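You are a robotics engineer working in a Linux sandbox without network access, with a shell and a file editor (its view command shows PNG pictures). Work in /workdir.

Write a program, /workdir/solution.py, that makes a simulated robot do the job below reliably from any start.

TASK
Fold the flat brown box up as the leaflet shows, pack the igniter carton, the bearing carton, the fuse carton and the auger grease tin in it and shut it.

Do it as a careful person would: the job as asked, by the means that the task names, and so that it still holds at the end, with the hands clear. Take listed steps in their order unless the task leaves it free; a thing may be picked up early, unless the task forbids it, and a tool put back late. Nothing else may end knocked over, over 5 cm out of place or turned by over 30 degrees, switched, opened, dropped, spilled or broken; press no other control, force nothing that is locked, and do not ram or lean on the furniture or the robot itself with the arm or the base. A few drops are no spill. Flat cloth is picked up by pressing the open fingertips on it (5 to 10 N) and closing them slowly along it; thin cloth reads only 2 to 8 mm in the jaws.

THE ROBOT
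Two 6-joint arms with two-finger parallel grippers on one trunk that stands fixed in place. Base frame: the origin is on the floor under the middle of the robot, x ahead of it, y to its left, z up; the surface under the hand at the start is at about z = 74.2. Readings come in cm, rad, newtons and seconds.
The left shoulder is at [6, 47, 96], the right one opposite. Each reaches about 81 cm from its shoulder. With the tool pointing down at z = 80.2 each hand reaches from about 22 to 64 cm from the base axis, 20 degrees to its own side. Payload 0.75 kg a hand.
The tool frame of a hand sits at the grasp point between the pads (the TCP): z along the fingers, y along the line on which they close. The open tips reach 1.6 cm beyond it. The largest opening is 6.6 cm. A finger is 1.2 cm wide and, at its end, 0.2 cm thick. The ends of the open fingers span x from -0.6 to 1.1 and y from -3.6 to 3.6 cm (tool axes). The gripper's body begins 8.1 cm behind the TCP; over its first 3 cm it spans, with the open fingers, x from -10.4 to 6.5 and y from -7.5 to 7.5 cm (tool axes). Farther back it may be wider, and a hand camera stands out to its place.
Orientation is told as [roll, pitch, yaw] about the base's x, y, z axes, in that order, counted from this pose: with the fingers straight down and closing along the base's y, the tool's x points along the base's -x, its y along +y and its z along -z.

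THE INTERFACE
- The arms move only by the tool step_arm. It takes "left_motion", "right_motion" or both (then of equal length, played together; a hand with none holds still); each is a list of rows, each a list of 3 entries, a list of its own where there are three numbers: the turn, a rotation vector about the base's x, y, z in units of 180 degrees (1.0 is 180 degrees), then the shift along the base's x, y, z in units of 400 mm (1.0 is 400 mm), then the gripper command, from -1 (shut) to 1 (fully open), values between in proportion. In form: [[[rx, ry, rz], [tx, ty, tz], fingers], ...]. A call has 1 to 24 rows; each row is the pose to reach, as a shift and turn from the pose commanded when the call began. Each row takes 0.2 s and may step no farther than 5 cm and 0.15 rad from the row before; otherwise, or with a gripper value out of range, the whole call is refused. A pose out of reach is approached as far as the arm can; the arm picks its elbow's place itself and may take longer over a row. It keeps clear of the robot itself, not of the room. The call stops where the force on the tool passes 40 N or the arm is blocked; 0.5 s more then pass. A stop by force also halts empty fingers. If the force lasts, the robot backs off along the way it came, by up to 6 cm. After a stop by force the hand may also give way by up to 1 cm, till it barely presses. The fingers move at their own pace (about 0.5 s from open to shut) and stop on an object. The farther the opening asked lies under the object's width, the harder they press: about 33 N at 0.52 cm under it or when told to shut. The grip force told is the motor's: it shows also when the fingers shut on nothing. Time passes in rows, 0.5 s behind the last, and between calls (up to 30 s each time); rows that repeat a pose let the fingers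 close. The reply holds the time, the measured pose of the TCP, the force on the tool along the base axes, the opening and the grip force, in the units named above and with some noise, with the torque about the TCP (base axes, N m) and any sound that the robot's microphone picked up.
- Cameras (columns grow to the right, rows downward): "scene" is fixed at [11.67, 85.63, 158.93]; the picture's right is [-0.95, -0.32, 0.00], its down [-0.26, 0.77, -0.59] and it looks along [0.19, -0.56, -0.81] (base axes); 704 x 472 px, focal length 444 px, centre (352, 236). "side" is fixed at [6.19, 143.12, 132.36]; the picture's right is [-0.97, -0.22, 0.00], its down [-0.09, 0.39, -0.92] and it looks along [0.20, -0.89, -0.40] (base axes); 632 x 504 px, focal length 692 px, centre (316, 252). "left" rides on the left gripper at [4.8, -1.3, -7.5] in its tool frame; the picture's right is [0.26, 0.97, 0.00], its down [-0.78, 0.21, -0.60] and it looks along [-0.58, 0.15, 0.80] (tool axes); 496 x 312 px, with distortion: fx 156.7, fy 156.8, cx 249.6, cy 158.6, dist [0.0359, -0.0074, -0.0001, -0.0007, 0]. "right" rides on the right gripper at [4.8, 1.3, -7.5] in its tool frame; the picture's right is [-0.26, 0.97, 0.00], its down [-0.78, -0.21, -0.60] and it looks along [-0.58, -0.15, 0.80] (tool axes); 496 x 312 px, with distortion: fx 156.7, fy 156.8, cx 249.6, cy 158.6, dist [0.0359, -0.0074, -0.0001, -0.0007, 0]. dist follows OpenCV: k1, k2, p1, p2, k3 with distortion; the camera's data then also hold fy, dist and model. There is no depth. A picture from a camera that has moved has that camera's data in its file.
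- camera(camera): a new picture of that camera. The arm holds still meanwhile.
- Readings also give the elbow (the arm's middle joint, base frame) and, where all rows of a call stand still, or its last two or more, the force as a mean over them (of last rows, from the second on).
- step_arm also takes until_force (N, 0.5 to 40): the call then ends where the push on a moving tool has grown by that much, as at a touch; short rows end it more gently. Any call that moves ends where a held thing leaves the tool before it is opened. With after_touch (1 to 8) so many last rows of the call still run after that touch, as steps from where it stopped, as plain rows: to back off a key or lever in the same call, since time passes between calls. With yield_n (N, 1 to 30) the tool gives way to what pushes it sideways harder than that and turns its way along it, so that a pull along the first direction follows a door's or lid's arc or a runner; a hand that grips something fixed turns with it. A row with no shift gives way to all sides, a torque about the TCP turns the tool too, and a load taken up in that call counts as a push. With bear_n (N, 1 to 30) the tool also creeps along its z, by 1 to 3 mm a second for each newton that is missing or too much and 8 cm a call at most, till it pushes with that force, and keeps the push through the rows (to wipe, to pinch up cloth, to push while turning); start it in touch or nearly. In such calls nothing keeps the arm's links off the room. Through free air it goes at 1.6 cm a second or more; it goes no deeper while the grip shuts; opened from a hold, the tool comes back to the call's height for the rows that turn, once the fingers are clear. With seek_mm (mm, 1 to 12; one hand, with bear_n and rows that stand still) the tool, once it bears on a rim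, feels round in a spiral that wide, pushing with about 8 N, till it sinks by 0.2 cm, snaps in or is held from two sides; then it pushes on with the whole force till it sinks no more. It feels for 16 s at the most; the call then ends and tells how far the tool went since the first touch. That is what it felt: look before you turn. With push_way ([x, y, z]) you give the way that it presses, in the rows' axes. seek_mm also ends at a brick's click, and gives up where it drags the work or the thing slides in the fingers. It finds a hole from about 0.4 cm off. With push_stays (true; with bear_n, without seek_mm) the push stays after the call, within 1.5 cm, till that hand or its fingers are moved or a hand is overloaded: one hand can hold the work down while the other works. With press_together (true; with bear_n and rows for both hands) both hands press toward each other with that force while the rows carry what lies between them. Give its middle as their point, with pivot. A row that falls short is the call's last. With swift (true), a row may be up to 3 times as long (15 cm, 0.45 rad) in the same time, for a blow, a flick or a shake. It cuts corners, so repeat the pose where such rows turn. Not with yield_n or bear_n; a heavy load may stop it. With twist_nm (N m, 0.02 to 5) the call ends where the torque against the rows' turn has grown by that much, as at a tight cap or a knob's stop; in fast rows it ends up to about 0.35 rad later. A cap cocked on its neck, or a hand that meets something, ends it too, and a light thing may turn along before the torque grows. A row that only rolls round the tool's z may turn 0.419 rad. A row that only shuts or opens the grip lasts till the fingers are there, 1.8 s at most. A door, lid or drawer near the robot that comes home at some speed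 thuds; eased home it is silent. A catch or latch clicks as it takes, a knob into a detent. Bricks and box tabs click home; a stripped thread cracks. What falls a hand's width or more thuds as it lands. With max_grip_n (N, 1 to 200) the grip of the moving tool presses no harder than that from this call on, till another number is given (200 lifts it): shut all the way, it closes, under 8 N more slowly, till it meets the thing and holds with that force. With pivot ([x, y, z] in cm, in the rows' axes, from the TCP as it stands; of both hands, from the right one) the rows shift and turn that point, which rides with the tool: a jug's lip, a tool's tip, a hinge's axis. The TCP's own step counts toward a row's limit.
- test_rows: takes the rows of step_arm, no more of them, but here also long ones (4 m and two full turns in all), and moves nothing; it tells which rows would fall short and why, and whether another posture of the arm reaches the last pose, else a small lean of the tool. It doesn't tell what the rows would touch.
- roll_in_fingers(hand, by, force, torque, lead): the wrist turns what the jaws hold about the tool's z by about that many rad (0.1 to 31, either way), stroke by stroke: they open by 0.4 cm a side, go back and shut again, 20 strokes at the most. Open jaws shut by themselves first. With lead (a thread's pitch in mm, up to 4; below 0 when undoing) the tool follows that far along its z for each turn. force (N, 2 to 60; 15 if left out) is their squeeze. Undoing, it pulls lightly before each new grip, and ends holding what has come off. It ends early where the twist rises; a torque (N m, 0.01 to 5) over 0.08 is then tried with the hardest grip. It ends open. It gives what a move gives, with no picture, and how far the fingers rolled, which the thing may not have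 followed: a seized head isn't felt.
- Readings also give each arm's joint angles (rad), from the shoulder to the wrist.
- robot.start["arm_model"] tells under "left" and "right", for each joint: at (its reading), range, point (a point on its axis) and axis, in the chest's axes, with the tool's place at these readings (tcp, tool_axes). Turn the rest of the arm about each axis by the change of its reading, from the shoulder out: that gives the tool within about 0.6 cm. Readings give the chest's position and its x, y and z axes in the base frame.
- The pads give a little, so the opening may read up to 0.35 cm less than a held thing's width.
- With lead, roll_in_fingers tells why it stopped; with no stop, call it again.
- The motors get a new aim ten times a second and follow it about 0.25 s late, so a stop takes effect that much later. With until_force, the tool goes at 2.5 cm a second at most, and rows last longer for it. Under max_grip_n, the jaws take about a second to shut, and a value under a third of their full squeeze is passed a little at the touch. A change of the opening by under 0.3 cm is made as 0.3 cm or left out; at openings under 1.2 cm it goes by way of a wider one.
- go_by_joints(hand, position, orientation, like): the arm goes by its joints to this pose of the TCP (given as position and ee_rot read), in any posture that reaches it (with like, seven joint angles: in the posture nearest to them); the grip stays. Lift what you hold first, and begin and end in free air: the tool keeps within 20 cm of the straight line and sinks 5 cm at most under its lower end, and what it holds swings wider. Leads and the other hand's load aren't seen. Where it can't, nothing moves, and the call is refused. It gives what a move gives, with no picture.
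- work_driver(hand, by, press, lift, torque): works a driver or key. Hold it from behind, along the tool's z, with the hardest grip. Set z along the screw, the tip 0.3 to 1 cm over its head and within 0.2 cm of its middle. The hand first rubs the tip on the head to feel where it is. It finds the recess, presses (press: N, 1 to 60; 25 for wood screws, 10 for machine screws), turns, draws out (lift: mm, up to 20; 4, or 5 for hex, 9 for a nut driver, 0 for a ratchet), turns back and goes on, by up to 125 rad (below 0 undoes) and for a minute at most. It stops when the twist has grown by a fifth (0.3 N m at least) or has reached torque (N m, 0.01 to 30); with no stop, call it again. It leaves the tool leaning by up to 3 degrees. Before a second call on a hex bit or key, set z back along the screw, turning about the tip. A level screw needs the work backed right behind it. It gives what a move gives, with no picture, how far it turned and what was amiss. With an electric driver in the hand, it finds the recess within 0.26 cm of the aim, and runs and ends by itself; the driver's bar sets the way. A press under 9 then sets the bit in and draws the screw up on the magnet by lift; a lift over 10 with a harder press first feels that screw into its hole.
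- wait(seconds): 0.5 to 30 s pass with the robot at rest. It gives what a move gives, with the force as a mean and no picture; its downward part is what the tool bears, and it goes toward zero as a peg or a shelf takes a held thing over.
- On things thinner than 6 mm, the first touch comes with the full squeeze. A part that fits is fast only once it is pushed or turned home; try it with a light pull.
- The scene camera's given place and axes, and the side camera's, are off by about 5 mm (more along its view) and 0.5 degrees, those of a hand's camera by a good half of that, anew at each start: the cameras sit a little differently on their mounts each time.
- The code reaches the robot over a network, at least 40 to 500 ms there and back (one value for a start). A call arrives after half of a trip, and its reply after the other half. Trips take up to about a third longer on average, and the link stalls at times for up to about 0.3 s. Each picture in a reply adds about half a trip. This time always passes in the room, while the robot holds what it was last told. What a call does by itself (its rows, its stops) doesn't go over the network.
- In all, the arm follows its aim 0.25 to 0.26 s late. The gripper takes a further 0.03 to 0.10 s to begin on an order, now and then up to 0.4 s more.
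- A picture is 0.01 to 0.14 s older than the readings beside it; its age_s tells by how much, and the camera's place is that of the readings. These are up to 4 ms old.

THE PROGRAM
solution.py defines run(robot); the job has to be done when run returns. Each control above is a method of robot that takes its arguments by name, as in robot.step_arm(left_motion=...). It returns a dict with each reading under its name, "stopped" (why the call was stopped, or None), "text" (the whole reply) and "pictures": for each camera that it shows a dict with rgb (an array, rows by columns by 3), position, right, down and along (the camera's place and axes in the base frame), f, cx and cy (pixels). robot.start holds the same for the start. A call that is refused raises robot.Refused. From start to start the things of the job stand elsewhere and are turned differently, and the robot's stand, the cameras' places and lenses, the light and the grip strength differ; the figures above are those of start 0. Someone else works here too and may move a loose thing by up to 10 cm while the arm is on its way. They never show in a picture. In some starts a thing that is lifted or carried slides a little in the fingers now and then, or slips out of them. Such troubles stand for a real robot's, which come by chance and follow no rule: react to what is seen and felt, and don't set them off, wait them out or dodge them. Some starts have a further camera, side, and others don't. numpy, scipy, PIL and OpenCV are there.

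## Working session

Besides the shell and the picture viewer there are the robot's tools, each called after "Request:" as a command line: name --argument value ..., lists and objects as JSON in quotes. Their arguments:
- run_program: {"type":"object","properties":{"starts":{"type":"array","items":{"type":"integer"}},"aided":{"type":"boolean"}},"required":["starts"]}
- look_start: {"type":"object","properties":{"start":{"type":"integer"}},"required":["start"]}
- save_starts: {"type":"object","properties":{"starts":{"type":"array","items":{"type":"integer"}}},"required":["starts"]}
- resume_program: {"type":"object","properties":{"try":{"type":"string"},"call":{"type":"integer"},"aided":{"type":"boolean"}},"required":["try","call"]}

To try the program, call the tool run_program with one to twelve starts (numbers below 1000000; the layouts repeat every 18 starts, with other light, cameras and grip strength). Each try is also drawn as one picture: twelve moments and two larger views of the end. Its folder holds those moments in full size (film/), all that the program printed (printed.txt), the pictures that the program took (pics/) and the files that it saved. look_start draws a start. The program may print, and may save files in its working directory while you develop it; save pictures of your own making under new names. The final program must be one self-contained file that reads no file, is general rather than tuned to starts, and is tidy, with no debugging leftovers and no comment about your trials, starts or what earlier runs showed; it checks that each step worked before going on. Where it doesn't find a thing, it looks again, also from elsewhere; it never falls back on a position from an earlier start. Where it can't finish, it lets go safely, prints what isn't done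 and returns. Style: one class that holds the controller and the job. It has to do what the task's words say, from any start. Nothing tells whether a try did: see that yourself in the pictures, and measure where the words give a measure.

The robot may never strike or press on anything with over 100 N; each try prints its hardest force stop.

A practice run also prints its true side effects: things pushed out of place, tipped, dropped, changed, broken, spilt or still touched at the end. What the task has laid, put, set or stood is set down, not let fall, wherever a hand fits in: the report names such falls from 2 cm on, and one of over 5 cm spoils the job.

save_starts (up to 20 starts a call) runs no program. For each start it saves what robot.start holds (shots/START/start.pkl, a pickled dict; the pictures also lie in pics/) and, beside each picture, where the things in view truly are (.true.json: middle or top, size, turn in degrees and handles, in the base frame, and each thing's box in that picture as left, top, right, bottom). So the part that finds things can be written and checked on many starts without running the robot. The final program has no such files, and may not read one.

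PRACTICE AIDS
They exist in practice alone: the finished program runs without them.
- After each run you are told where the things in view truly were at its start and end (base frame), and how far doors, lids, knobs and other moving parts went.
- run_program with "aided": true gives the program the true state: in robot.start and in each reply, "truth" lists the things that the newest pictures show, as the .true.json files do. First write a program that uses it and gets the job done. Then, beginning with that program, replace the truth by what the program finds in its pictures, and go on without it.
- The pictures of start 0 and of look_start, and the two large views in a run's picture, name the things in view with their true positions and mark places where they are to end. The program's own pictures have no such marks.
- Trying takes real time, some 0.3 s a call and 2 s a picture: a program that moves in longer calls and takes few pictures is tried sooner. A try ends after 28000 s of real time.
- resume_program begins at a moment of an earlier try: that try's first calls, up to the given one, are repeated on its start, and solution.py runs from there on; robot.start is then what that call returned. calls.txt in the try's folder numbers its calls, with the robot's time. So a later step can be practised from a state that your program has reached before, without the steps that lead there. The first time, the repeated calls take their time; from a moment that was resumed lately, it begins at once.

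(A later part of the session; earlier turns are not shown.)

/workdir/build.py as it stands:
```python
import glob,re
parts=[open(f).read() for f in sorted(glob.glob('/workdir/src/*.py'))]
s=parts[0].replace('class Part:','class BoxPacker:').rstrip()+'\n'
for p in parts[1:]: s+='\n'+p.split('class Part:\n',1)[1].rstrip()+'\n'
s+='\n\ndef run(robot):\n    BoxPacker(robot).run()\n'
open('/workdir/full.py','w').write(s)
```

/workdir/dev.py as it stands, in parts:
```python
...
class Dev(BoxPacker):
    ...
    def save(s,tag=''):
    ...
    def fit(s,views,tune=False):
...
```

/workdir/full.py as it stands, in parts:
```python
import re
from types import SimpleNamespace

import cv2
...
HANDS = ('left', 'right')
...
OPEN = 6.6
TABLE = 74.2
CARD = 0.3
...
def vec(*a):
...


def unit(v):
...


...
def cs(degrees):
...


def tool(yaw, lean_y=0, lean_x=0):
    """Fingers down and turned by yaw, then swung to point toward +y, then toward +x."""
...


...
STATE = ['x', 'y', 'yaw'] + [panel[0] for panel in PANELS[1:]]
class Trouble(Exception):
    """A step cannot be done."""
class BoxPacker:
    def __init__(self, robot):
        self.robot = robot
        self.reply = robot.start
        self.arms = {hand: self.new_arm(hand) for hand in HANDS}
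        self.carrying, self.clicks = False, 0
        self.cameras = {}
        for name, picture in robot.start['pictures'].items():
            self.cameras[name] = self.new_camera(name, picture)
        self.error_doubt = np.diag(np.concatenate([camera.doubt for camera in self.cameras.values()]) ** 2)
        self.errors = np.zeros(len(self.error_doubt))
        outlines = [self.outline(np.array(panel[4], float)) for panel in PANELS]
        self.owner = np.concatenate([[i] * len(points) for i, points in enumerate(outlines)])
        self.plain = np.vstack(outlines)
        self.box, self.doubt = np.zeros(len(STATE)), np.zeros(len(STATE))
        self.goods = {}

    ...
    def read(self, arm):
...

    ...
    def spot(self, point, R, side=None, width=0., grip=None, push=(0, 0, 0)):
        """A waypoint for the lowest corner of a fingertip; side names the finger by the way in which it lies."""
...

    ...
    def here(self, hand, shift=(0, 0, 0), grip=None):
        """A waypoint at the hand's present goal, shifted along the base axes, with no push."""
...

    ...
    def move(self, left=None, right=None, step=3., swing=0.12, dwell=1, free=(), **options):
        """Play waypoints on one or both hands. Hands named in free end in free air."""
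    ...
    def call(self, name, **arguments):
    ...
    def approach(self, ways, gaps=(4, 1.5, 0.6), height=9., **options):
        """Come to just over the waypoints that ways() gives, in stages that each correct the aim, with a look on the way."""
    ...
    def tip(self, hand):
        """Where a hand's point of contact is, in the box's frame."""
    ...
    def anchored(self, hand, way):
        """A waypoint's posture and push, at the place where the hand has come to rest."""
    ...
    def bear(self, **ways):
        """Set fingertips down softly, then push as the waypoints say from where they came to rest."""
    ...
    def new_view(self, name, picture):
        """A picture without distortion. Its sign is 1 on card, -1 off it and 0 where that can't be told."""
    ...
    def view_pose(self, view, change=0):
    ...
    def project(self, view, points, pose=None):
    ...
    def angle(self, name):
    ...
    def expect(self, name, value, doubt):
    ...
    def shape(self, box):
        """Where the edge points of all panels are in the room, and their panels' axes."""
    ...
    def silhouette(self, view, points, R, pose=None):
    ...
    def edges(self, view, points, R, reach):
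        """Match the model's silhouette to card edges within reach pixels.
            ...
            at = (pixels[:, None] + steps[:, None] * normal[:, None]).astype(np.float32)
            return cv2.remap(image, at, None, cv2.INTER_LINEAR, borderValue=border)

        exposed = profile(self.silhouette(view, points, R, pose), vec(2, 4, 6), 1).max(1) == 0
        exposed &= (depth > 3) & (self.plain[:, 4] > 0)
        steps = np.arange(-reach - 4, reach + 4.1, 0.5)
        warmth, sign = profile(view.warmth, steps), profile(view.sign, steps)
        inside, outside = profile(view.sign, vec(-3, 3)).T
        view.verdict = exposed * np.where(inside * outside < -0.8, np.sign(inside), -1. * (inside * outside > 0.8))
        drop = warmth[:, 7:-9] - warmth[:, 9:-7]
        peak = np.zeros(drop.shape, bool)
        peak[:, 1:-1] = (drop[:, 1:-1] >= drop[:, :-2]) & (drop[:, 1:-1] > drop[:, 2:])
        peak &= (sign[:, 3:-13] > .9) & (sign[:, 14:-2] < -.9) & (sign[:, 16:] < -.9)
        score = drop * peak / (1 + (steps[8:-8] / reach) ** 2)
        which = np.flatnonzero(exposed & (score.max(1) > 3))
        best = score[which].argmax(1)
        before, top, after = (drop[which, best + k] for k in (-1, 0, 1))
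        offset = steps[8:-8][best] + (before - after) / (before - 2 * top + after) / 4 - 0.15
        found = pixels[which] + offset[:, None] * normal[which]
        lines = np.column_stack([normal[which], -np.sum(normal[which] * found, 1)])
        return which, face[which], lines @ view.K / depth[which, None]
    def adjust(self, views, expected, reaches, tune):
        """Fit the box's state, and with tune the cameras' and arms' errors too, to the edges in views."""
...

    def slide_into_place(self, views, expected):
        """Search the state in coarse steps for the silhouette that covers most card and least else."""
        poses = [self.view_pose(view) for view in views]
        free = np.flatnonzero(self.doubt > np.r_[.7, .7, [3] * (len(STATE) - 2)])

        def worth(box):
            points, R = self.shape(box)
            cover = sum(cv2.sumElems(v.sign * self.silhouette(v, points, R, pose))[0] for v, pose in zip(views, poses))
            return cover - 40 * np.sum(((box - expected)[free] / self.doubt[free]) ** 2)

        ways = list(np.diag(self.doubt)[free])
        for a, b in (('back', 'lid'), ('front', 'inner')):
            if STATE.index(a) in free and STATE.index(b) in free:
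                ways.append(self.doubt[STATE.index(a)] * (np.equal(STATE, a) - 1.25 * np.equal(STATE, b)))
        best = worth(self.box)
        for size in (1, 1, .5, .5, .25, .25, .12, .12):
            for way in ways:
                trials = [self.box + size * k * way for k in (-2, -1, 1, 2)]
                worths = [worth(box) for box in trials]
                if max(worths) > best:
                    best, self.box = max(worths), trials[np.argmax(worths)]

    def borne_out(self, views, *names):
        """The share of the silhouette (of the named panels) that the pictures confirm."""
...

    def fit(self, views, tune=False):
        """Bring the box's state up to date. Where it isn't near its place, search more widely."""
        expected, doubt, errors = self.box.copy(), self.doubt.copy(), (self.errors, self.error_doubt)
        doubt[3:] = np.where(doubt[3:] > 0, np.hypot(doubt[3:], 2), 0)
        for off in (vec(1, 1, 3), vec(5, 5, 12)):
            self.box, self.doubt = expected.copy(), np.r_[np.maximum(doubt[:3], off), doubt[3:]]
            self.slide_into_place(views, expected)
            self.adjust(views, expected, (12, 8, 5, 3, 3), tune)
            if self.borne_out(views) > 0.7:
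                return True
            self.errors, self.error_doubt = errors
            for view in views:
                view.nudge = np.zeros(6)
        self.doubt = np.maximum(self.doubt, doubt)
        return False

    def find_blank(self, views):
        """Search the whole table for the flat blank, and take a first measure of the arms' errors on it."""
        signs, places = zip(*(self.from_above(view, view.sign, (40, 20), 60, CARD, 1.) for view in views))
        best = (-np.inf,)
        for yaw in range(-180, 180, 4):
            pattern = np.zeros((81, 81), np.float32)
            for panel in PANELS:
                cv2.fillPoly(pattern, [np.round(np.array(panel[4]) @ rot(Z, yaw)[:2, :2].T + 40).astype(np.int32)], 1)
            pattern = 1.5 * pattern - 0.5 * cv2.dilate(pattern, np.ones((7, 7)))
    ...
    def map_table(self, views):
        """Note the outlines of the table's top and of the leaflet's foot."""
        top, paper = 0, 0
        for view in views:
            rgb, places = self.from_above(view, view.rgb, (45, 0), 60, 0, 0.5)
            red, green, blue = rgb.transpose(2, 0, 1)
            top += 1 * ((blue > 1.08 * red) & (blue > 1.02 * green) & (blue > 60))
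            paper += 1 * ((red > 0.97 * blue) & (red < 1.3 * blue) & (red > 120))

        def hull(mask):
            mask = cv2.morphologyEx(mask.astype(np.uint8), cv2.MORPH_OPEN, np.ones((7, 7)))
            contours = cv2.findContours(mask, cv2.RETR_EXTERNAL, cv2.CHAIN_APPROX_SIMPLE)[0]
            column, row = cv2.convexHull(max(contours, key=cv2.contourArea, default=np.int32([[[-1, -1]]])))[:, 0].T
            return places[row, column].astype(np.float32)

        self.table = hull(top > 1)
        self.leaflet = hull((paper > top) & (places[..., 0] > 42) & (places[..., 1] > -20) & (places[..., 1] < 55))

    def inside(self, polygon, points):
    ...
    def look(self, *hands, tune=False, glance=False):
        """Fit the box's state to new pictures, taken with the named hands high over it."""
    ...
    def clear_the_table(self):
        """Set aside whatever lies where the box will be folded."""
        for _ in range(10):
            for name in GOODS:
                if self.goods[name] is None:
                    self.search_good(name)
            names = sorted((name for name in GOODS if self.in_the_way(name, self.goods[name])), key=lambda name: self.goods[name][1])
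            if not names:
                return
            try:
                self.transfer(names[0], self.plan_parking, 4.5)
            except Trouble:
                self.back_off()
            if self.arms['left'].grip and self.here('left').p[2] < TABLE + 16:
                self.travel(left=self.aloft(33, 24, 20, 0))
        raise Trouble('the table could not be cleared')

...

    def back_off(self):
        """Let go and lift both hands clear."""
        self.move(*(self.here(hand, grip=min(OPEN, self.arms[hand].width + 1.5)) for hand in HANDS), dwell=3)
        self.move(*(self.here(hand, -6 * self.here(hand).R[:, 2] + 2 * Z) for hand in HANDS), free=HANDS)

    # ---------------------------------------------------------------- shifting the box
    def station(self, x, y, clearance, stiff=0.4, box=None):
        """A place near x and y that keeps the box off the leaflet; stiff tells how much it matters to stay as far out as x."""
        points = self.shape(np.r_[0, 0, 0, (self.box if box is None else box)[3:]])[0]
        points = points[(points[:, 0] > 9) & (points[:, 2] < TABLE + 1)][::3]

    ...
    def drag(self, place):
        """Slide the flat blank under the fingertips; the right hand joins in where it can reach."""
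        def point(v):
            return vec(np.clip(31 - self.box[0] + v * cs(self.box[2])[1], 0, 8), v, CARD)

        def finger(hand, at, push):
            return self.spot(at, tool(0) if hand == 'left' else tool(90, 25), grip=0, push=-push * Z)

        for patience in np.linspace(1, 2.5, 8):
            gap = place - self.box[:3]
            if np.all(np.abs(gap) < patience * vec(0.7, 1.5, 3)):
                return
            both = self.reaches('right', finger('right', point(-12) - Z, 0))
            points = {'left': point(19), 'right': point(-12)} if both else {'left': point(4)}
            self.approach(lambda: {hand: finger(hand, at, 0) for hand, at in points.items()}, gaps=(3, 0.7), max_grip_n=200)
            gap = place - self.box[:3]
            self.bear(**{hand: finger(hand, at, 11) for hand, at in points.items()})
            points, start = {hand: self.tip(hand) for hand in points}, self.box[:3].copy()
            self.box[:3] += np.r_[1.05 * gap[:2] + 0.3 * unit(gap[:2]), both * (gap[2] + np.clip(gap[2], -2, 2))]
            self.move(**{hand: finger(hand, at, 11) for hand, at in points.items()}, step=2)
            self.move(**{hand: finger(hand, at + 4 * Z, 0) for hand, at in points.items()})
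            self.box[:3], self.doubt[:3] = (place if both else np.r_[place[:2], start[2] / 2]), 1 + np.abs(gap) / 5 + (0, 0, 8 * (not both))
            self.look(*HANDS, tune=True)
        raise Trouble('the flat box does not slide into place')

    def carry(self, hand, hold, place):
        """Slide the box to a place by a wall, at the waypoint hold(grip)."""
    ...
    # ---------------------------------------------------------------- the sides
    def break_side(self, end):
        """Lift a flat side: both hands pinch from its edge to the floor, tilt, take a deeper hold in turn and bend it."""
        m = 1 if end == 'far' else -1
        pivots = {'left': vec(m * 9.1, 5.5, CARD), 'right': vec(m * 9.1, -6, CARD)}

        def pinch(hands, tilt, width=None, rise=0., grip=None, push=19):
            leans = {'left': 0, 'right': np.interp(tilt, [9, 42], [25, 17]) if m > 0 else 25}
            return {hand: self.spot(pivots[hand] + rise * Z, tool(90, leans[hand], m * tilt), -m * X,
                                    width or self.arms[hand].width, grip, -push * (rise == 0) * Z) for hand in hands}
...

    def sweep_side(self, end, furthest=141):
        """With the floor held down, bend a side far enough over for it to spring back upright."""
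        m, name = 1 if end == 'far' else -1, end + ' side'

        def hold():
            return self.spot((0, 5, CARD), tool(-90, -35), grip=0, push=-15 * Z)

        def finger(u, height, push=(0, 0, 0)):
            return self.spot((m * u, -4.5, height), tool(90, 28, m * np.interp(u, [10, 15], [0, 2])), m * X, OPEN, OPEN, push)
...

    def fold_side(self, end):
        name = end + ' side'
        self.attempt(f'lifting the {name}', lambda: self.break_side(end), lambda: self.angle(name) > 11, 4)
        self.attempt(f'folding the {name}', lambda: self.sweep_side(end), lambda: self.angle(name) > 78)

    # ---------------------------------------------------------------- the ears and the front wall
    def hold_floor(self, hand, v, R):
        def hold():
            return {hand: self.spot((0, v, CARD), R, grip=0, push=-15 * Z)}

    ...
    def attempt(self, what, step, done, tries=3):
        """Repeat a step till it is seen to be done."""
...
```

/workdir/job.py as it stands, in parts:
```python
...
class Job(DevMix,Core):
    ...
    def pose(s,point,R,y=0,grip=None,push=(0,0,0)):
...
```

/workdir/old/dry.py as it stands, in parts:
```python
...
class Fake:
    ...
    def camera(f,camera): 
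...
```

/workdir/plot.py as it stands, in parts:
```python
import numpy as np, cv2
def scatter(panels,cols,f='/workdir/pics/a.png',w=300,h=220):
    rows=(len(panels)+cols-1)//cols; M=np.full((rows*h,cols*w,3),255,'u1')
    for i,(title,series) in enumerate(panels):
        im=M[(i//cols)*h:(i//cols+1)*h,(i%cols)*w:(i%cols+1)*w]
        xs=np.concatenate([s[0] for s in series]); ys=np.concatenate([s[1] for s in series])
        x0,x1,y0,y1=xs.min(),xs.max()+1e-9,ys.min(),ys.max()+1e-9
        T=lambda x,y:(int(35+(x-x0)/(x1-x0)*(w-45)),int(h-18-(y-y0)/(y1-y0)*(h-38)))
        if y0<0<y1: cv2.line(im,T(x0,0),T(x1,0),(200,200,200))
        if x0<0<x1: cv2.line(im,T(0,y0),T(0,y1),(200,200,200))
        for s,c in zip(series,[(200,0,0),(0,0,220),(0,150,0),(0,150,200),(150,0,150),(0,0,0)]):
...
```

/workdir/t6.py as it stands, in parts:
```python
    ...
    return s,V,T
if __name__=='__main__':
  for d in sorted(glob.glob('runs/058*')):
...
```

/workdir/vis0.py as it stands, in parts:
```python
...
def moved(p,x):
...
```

```bash
cd /workdir && python3 tx.py 067_start0 139 160; python3 tx.py 067_start14 113 128; python3 tx.py 067_start14 196 210
```

```text
139 play L 7.3 5.3 8.8 F4,-4,-2 w6.12 R 7.7 -7.6 8.8 F4,5,-2 w6.16 x=31.8 y=7.8 yaw=-1.07 fS=13.4
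140 play L -0.2 14.7 22.3 F2,-3,0 w6.59 R -0.5 -11.9 22.3 F0,1,-2 w6.59 
145 play L 0.2 5.1 4.6 F1,0,2 w0.00 R 16.3 -4.5 4.7 F1,1,1 w6.59 
149 play L -0.0 5.0 2.0 F0,-1,1 w0.00 R 16.1 -4.4 2.1 F-4,-4,2 w6.59 
150 play L 0.1 5.0 0.9 F0,0,2 w0.00 R 16.4 -4.4 1.3 F1,0,1 w6.59 
151 play L 0.1 5.0 0.5 F-5,6,14 w0.00 R 16.4 -4.4 1.3 F1,0,2 w6.59 y=7.7
152 play L 0.1 5.0 0.5 F2,-6,16 w0.00 R 16.4 -4.4 1.3 F0,-1,2 w6.59 
153 play L 0.1 5.0 0.5 F2,-2,18 w0.00 R 13.9 -3.7 0.6 F-6,-6,6 w6.59 fS=2.7
154 play L 0.0 5.0 0.5 F2,-3,18 w0.00 R 5.9 -4.9 1.3 F0,1,1 w6.59 fS=10
155 play L 0.1 5.0 0.5 F3,-3,16 w0.00 R 5.1 -5.3 0.3 F2,0,6 w6.55 
156 <lambda> L 0.1 5.0 0.6 F2,-3,16 w0.00 R 5.0 -5.3 0.4 F3,2,4 w6.59 
157 play L 0.0 5.1 0.5 F1,-2,17 w0.00 R 12.9 -4.4 7.0 F-5,-4,1 w6.59 
158 play L -0.1 5.0 3.3 F3,-2,-3 w0.00 R 13.0 -4.4 7.0 F-4,-5,1 w6.59 x=31.6 y=8
159 play L -0.3 15.0 21.8 F0,0,-4 w6.59 R -0.6 -12.0 21.9 F4,4,0 w6.59 
113 play L 0.1 4.8 4.5 F0,-1,2 w0.00 R 16.2 -4.5 4.4 F2,2,2 w6.59 x=30.9 y=8.2 fS=23.4
117 play L 0.1 4.9 1.9 F1,-1,1 w0.00 R 15.9 -4.6 1.8 F0,-1,2 w6.59 
118 play L -0.0 4.9 1.0 F0,-1,1 w0.00 R 15.8 -4.4 1.1 F2,1,2 w6.59 
119 play L 0.0 4.9 0.6 F-6,6,16 w0.00 R 15.9 -4.4 1.1 F1,1,1 w6.59 x=31 y=8.1
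120 play L 0.1 4.9 0.6 F3,-3,19 w0.00 R 15.8 -4.4 1.0 F1,0,1 w6.59 
121 play L -0.0 4.9 0.6 F2,-2,20 w0.00 R 15.0 -4.4 1.0 F2,-6,4 w6.59 fS=11.6
122 play L -0.0 4.9 0.6 F3,-2,19 w0.00 R 7.1 -4.3 3.1 F5,-1,11 w6.59 x=30.9 fS=140 fFE=-9.1 fBE=-9.1
123 play L -0.0 4.9 0.6 F2,-3,18 w0.00 R 7.0 -4.3 2.8 F3,0,13 w6.59 fS=142 fFE=-16.7 fBE=-16.6
124 play L -0.0 4.9 0.6 F2,0,20 w0.00 R 7.1 -4.3 3.2 F3,-2,1 w6.59 fS=139 fFE=-11.5 fBE=-11.5
125 <lambda> L 0.0 4.9 0.6 F1,-1,20 w0.00 R 7.2 -4.1 3.5 F2,-1,0 w6.59 fS=134 fFE=-4.5 fBE=-4.5
126 play L -0.1 4.8 0.6 F2,-2,18 w0.00 R 12.9 -4.2 7.3 F-5,-7,0 w6.59 fS=78.5
127 play L -0.2 4.9 3.3 F1,-2,-2 w0.00 R 13.0 -4.1 7.4 F-4,-5,0 w6.59 x=30.7 y=8.3 fS=78.4
128 play L -0.1 15.1 21.9 F0,-1,-4 w6.59 R -1.0 -11.9 22.1 F3,4,-1 w6.59 
196 play L 0.1 5.0 4.3 F2,0,1 w0.00 R -15.8 -4.3 4.5 F1,1,1 w6.59 x=39.5 y=5.1 yaw=4 fS=78.3 fFE=-1.8 fBE=-4.3 nS=24.2
200 play L -0.0 4.9 1.9 F-4,3,2 w0.00 R -15.5 -4.6 1.9 F0,1,2 w6.59 
201 play L 0.1 5.0 0.8 F-4,2,2 w0.00 R -15.8 -4.5 1.1 F1,0,2 w6.59 
202 play L 0.2 4.9 0.7 F-7,7,14 w0.00 R -15.8 -4.5 1.1 F0,-1,2 w6.59 
203 play L 0.2 4.9 0.7 F3,-5,17 w0.00 R -15.8 -4.5 1.1 F0,0,2 w6.59 x=39.6
204 play L 0.2 5.0 0.6 F1,-3,19 w0.00 R -14.8 -4.5 0.6 F-6,-6,13 w6.59 nS=11.2
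205 play L 0.5 5.2 0.6 F3,-1,18 w0.00 R -7.0 -4.3 2.7 F-10,-7,12 w6.59 x=39.9 y=5.4 yaw=4.79 nS=141 nFE=-11.3 nBE=-11.2
206 play L 0.5 5.2 0.6 F2,0,20 w0.00 R -7.0 -4.3 2.6 F-5,-4,3 w6.59 nFE=-14.3 nBE=-14.3
207 <lambda> L 0.5 5.2 0.7 F2,1,18 w0.00 R -7.0 -4.2 2.9 F-4,-1,1 w6.59 nS=137 nFE=-7 nBE=-7
208 play L 0.5 5.2 0.7 F2,1,20 w0.00 R -13.1 -4.6 6.7 F3,5,-2 w6.59 nS=80.9
209 play L -0.0 5.2 3.2 F2,-1,-3 w0.00 R -13.1 -4.5 6.8 F3,4,-3 w6.59 x=39.7 y=5.6
210 play L 1.2 15.0 22.1 F-1,1,-3 w6.59 R -2.0 -11.9 21.7 F-1,-1,-3 w6.59 fFE=-1.7
```

```bash
cd /workdir && cat t9.py | head -50; ls runs/067_start5 | head -50; ls runs/067_start5/pics | wc -l
```

```text
import sys; sys.argv=sys.argv[:1]
src=open('/workdir/dry.py').read().split("import solution")[0]
exec(src)
from multiprocessing import Pool
og=BoxPacker.grasp
def ev(a):
    global F
    name,end,flip,x,y,yaw=a; r=[-99,0,99,0,0,9,0,9]
    for b,l in((28,2),(35,8),(42,12)):
        F=Fake(14); s=Dev(F).dev(); F.pos={'a':(0,-20)}; mt(s,0)
        s.grasp=lambda p,al,ac,*k: og(s,p,al,ac*flip,*k)
        s.box[:3]=x,y,yaw; s.expect('back',b,1); s.expect('lid',l,1)
        if end=='near': s.expect('far wing',90,1)
        for n in('far side','near side'): s.expect(n,90,0)
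        P=s.shape(s.box)[0]; r[7]=min(r[7],P[P[:,2]<83,0].min()-18,np.min(.36*(P[:,2]-TABLE)-s.inside(s.leaflet,P)))
        s.travel(s.aloft(35,30,27,0,-30),s.aloft(34,-15,22,0,20)); s.lim.clear(); s.near.clear()
        try: getattr(s,name)(end)
        except Trouble as t: return None
        for h,v in s.lim.items(): r[:5]=max(r[0],v[0]),max(r[1],s.j3),min(r[2],v[2]),max(r[3],v[3]),max(r[4],v[4])
        r[5]=min([r[5]]+[v[0] for k,v in s.near.items() if 'leaf' in k or 'stand' in k])
    sc=min((62-r[0])/8,(172-r[1])/10,(r[2]-10)/8,(175-r[3])/15,(175-r[4])/12,r[5]/1,r[7]/1)
    return sc,f'{sc:.1f} {a} j2<{r[0]:.0f} j3<{r[1]:.0f} j5>{r[2]:.0f} j4<{r[3]:.0f} j6<{r[4]:.0f} c{r[5]:.1f} box{r[7]:.1f}'
af0=Dev.aim_for
def af2(s,arm,q,*a):
    s.j3=max(getattr(s,'j3',0) if s.lim else 0,np.degrees(q[2])); return af0(s,arm,q,*a)
Dev.aim_for=af2
with Pool(2) as p:
  for end,G in(('far',[(x,y,yaw) for x in(33,35,37,39) for y in(-4,2) for yaw in(0,8,16)]),('near',[(x,y,yaw) for x in(33,35,37) for y in(-4,2) for yaw in(-8,-14,-20)])):
    for name in('bend_wing','press_wing'):
      for flip in(1,-1):
        R=sorted((r for r in p.map(ev,[(name,end,flip,*g) for g in G]) if r),reverse=True)
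        for r in R[:4]: print(r[1])
calls.txt
film
film.png
fit_116.pkl
fit_121.pkl
fit_125.pkl
fit_155.pkl
fit_159.pkl
fit_189.pkl
fit_193.pkl
fit_208.pkl
fit_212.pkl
fit_216.pkl
fit_220.pkl
fit_235.pkl
fit_239.pkl
fit_243.pkl
fit_258.pkl
fit_61.pkl
fit_71.pkl
fit_75.pkl
fit_85.pkl
fit_89.pkl
fit_99.pkl
log.txt
pics
printed.txt
sig_12.json
sig_57.json
solution.py
state_12.pkl
state_57.pkl
texts.txt
204
```

```bash
cd /workdir && cat > showfit.py <<'E'
"""showfit.py run n : draws the fit with verdicts; refit with the current code when 'r' is given"""
import sys,pickle,glob
sys.path.insert(0,'/workdir')
from dev import *
from PIL import Image
def load(run,n):
    d=sorted(glob.glob(f'/workdir/runs/{run}*'))[-1]; start=int(d.split('start')[-1])
    st=pickle.load(open(f'/workdir/shots/{start%18}/start.pkl','rb'))
    s=Dev(SimpleNamespace(start=st)); s.out=sys.stdout; s.shown={}; s.seen={}
    sf=[f for f in sorted(glob.glob(d+'/state_*.pkl'),key=lambda f:int(f.split('_')[-1][:-4]))]
    if not sf: sf=[f for f in sorted(glob.glob(f'/workdir/runs/*_start{start}/state_*.pkl'))]
    s.__dict__.update(pickle.load(open(sf[-1],'rb')))
    V,before,box,errors,T=pickle.load(open(f'{d}/fit_{n}.pkl','rb'))[:5]
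    s.errors=errors; views=[]
    for name,q,K,rgb in V:
        v=s.new_view(name,dict(f=K[0,0],fy=K[1,1],cx=K[0,2]+.5,cy=K[1,2]+.5,rgb=rgb)); v.q=q; views.append(v)
    s.box,s.doubt=box.copy(),before[1].copy()
    return s,views,before,T
def draw(s,views,mode=0,sc=1):
    P,R=s.shape(s.box); ims=[]
    for v in views:
        s.edges(v,P,R,3); im=(255*(v.rgb/255)**.8).astype('u1')
        if mode: im=(im*.5+np.where(v.sign[...,None]>0,(100,60,0),np.where(v.sign[...,None]<0,(0,0,100),(0,100,0)))).astype('u1')
        im=cv2.resize(im,None,fx=sc,fy=sc); px,dep=s.project(v,P)
        for p,d,k in zip(px,dep,v.verdict):
            if d>1 and np.abs(p).max()<2000: cv2.circle(im,tuple(((p+.5)*sc).astype(int).tolist()),1 if k else 0,(0,255,0) if k>0 else (255,0,0) if k<0 else (255,255,0),-1)
        if v.camera.arm: im=im[::-1,::-1]
        else: im=im[int(40*sc):int(352*sc),int(100*sc):int(596*sc)]
        ims.append(im)
    while len(ims)%2: ims.append(ims[0]*0)
    Image.fromarray(np.vstack([np.hstack(ims[i:i+2]) for i in range(0,len(ims),2)])).save('/workdir/pics/a.png')
if __name__=='__main__':
    s,views,before,T=load(sys.argv[1],int(sys.argv[2])); o=sys.argv[3] if len(sys.argv)>3 else ''
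    if 'r' in o: s.box,s.doubt=before[0].copy(),before[1].copy(); print(BoxPacker.fit(s,views))
    draw(s,views,'m' in o,1.3 if 'b' in o else 1); print(s.box,'\n',T,s.borne_out(views))
E
python3 showfit.py 067_start5 121 m
```

```text
[32.88  7.14  2.62  0.    0.    0.    0.    0.    0.    0.    0.    0.    0.    0.    0.    0.    0.  ] 
 [33.    7.1   2.93 -0.    0.1   0.   -0.    0.    0.2   0.1   0.    0.1   0.1   0.1   0.1   0.1   0.  ] 0.6783783783783783
```

View /workdir/pics/a.png

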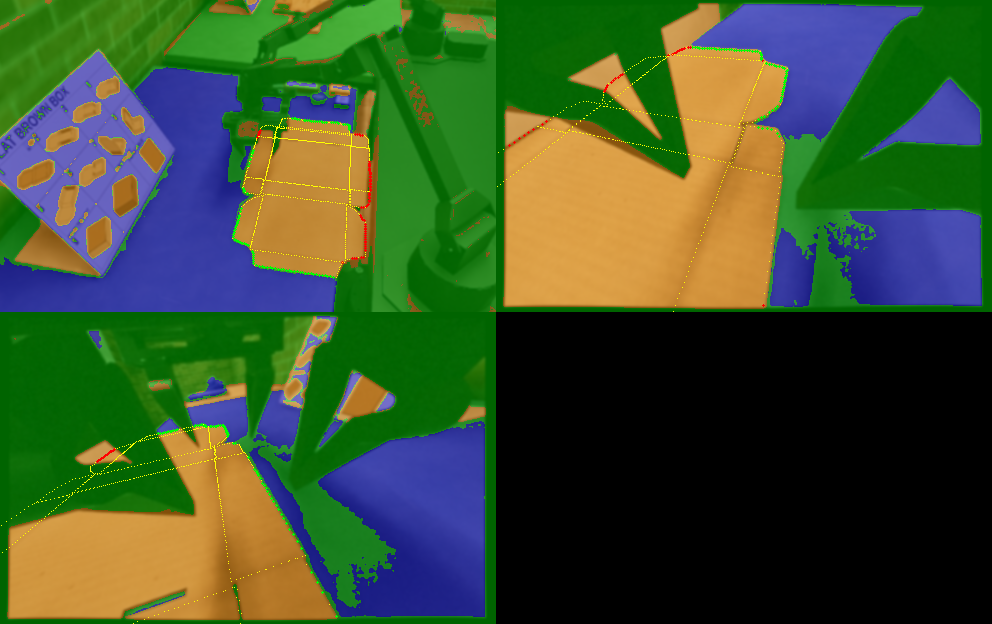

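```bash
cd /workdir && cat > ed.py <<'E'
"""ed.py: rep(file, old, new) helper"""
import glob
def rep(key,old,new):
    f=glob.glob(f'/workdir/src/{key}*.py')[0]; s=open(f).read()
    assert s.count(old)==1,(s.count(old),old)
    open(f,'w').write(s.replace(old,new))
def fn(key,name,new):
    """replace a whole method"""
    import re
    f=glob.glob(f'/workdir/src/{key}*.py')[0]; s=open(f).read()
    m=re.search(r'^    def %s\(.*?(?=^    def |^    # ---|^    @|\Z)'%name,s,re.S|re.M); assert m,name
    tail='\n' if m.end()<len(s) else ''
    open(f,'w').write(s[:m.start()]+(new.strip('\n')+'\n'+tail if new.strip() else '')+s[m.end():])
E
cat > e1.py <<'E'
from ed import *
rep('0',"""        self.box, self.doubt = np.zeros(len(STATE)), np.zeros(len(STATE))
        self.goods = {}""","""        self.box, self.doubt, self.last_seen = np.zeros((3, len(STATE)))
        self.goods, self.table_edge, self.overbend = {}, 23, 147""")
rep('2',"""        view.verdict = exposed * np.where(inside * outside < -0.8, np.sign(inside), -1. * (inside * outside > 0.8))
""","""        view.verdict = exposed * np.where(inside * outside < -0.8, np.sign(inside), -1. * (inside * outside > 0.8))
        ray = points - pose[0]
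        behind = pose[0][0] + ray[:, 0] * (pose[0][2] - TABLE) / np.maximum(-ray[:, 2], 1)
        view.verdict[(behind < self.table_edge + 1.5) & (outside > 0)] = 0
""")
fn('2','slide_into_place','''
    def slide_into_place(self, views, expected):
        """Search about a state in coarse steps for the silhouette that covers most card and least else."""
        poses = [self.view_pose(view) for view in views]
        free = np.flatnonzero(self.doubt > np.r_[.7, .7, [3] * (len(STATE) - 2)])

        def rated(box):
            points, R = self.shape(box)
            cover = sum(cv2.sumElems(v.sign * self.silhouette(v, points, R, pose))[0] for v, pose in zip(views, poses))
            return SimpleNamespace(worth=cover - 40 * np.sum(((box - expected)[free] / self.doubt[free]) ** 2), box=box, expected=expected)

        ways = list(np.diag(self.doubt)[free])
        for a, b in (('back', 'lid'), ('front', 'inner')):
            if STATE.index(a) in free and STATE.index(b) in free:
                ways.append(self.doubt[STATE.index(a)] * (np.equal(STATE, a) - 1.25 * np.equal(STATE, b)))
        best = rated(expected.copy())
        for size in (1, 1, .5, .5, .25, .25, .12, .12):
            for way in ways:
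                best = max([best] + [rated(best.box + size * k * way) for k in (-2, -1, 1, 2)], key=lambda trial: trial.worth)
        return best
''')
fn('2','fit','''
    def fit(self, views, tune=False):
        """Bring the box's state up to date. It may be as expected or as last seen, and it may have been moved."""
        expected, doubt, errors = self.box.copy(), self.doubt.copy(), (self.errors, self.error_doubt)
        doubt[3:] = np.where(doubt[3:] > 0, np.hypot(doubt[3:], 2), 0)
        unchanged = np.where((doubt > 3) & (np.abs(self.last_seen - expected) > 15), self.last_seen, expected)
        unchanged[:3] = expected[:3]
        for off in (vec(1, 1, 3), vec(5, 5, 12)):
            self.doubt = np.r_[np.maximum(doubt[:3], off), doubt[3:]]
            best = self.slide_into_place(views, expected)
            if np.any(unchanged != expected):
                other = self.slide_into_place(views, unchanged)
                best = other if other.worth > best.worth + 60 else best
            self.box = best.box
            self.adjust(views, best.expected, (12, 8, 5, 3, 3), tune)
            if self.borne_out(views) > 0.7:
                self.last_seen = self.box.copy()
                return True
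            self.errors, self.error_doubt = errors
            for view in views:
                view.nudge = np.zeros(6)
        self.box, self.doubt = expected, doubt
        return False
''')
rep('2',"""        self.table = hull(top > 1)
""","""        self.table = hull(top > 1)
        self.table_edge = self.table[:, 0].min()
""")
rep('4',"0.3 * unit(gap[:2])","0.3 * unit(gap[:2] + 1e-6)")
fn('4','break_side','''
    def break_side(self, end, slant):
        """Lift a flat side: both hands pinch from its edge to the floor, tilt, take a deeper hold in turn and bend it."""
        m = 1 if end == 'far' else -1
        pivots = {'left': vec(m * 9.1, 6, CARD), 'right': vec(m * 9.1, -6, CARD)}
        leans = {'left': ([0], [0]), 'right': ([9, 42], [25, 17 if m > 0 else 25])}

        def pinch(hands, tilt, width=None, rise=0., grip=None):
            push = np.interp(tilt, [9, 24, 42], [19, 14, 12]) * (rise == 0)
            return {hand: self.spot(pivots[hand] + rise * Z, tool(90, np.interp(tilt, *leans[hand]), m * tilt), -m * X,
                                    width or self.arms[hand].width, grip, -push * Z) for hand in hands}

        def shut(hands, force):
            self.bear(**pinch(hands, slant, OPEN))
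            pivots.update({hand: self.tip(hand) for hand in hands})
            self.move(**pinch(hands, slant, 6.0, grip=4.1), max_grip_n=force, dwell=5)

        def let_go(hand, tilt):
            self.move(**pinch([hand], tilt, rise=0.1), dwell=0)
            self.move(**pinch([hand], tilt, OPEN, 0.1, OPEN), dwell=2)

        def check(least):
            if max(self.arms[hand].width for hand in HANDS) < least:
                raise Trouble(f'the {end} side slipped from the fingers')

        if m < 0:
            self.carry('left', self.far_wall, self.stations['near'])
        self.approach(lambda: pinch(HANDS, slant, OPEN, grip=OPEN))
        self.expect(end + ' side', 15, 15)
        shut(HANDS, 9)
        check(5.2)
        self.move(**pinch(HANDS, 5), swing=0.04)
        for hand in sorted(HANDS, key=lambda hand: self.arms[hand].width):
            check(5.0)
            self.move(**pinch([hand], 5, OPEN, grip=OPEN), dwell=2)
            shut([hand], 11 if hand == 'left' else 13)
        for tilt in (9, 24):
            check(4.3)
            self.move(**pinch(HANDS, tilt), swing=0.05)
            pivots.update({hand: vec(m * (15.0 - self.arms[hand].width - 0.3), pivots[hand][1], self.tip(hand)[2]) for hand in HANDS})
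        let_go('left', 24)
        leans['left'] = [0], [-12]
        self.move(**pinch(['left'], 22, OPEN))
        self.move(**pinch(['right'], 42), swing=0.05)
        let_go('right', 42)
        self.move(*([pinch([hand], 0, OPEN, rise)[hand] for rise in (0.3, 8)] for hand in HANDS))
        self.look(*HANDS)
''')
fn('4','sweep_side','''
    def sweep_side(self, end):
        """With the floor held down, bend a side far enough over for it to spring back upright."""
        m, name = 1 if end == 'far' else -1, end + ' side'

        def hold():
            return self.spot((0, 5, CARD), tool(-90, -35), grip=0, push=-15 * Z)

        def finger(u, height, push=(0, 0, 0)):
            return self.spot((m * u, -4.5, height), tool(90, 28, m * np.interp(u, [10, 15], [0, 2])), m * X, OPEN, OPEN, push)

        def beside():
            c, s = cs(self.angle(name))
            return finger(11.35 + 4.93 * c, max(0.2, 4.93 * s - 1.8))

        def bend(angle, push=0):
            (c, s), r, drop = cs(angle), np.interp(angle, [80, 120], [4.93, 4.0]), np.interp(angle, [80, 120], [1.6, 0])
            return finger(10.15 + r * c + 0.15 * s, max(0.2 + 0.05 * push, 0.15 + r * s - 0.15 * c - drop),
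                          (-m * push * (s if angle > 90 else 1), 0, push * min(c, 0)))

        self.approach(lambda: {'left': hold(), 'right': beside()}, max_grip_n=200)
        self.bear(left=hold())
        self.move(right=beside(), dwell=2)
        start, top = self.angle(name), 150
        self.expect(name, 70, 25)
        self.move(right=bend(start, 6), step=0.5)
        self.move(right=[bend(angle, 6) for angle in np.linspace(start, top, int(top - start) // 6 + 2)[1:]], step=0.7)
        for _ in range(2):
            u, _, height = self.tip('right')
            short = self.overbend - np.degrees(np.arctan2(height - 0.15, m * u - 10.15))
            if short > 1.5:
                top = min(top + 1.5 * short, 172)
                self.move(right=bend(top, 6), step=0.5)
        self.move(right=self.anchored('right', bend(top, 11)), dwell=0)
        self.call('wait', seconds=8)
        self.move(right=[bend(135), bend(115), finger(13, 7)])
        self.move(left=self.here('left', 3 * Z))
        self.expect(name, 85, 10)
        for ear in (' front ear', ' back ear'):
            self.expect(end + ear, -10, 12)
        self.look(*HANDS)
        if self.angle(name) > 65:
            self.overbend += np.clip((87.5 - self.angle(name)) / 0.7, -8, 8)
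''')
fn('4','fold_side','''
    def fold_side(self, end):
        name, slants = end + ' side', [-3, -1.5, -4.5, -2, -3.5, -2.5]

        def step():
            self.sweep_side(end) if self.angle(name) > 17 else self.break_side(end, slants.pop())

        self.attempt(f'folding the {name}', step, lambda: self.angle(name) > 83, len(slants))
''')
fn('3','back_off','''
    def back_off(self):
        """Let go and lift both hands clear, each leaning away from the other."""
        steps = (lambda hand: self.here(hand, 0.3 * Z, min(OPEN, self.arms[hand].width + 1.5)),
                 lambda hand: self.here(hand, -6 * self.here(hand).R[:, 2] + 2 * Z + (Y if hand == 'left' else -Y)))
        for step in steps:
            for hand in HANDS:
                with suppress(Trouble):
                    self.move(**{hand: step(hand)}, dwell=3)
''')
rep('0',"import re\n","import re\nfrom contextlib import suppress\n")
E
python3 e1.py && python3 build.py && python3 showfit.py 067_start5 121 r; python3 - <<'E'
import sys; sys.path.insert(0,'/workdir')
from showfit import *
for run,n,last in (('067_start5',208,14),('067_start0',163,13),('067_start14',132,23)):
    s,views,before,T=load(run,n); s.box,s.doubt=before[0].copy(),before[1].copy(); s.last_seen=s.box.copy(); s.last_seen[3:]=0; s.last_seen[STATE.index('far side')]=last
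    t=time.time(); print(BoxPacker.fit(s,views),s.box[[0,1,2,9,10,11]],T[[0,1,2,9,10,11]],s.borne_out(views),time.time()-t)
E
```

```text
True
[32.89  7.12  2.64  0.    0.    0.    0.    0.    0.    0.    0.    0.    0.    0.    0.    0.    0.  ] 
 [33.    7.1   2.93 -0.    0.1   0.   -0.    0.    0.2   0.1   0.    0.1   0.1   0.1   0.1   0.1   0.  ] 0.959349593495935
True [31.79  7.09  1.29  9.46 -0.23  0.28] [31.9   7.1   1.36 10.1   0.    0.1 ] 0.9902723735408561 0.7366127967834473
True [31.32  7.51 -1.62  9.73 -0.41  0.79] [31.6   8.   -1.07 10.    0.    0.1 ] 0.9950657894736842 0.7231733798980713
True [31.15  8.27 -0.45 80.22 -5.72 -3.12] [30.7   8.3  -0.79 78.4  -4.5  -4.5 ] 0.8913857677902621 0.7419283390045166
```

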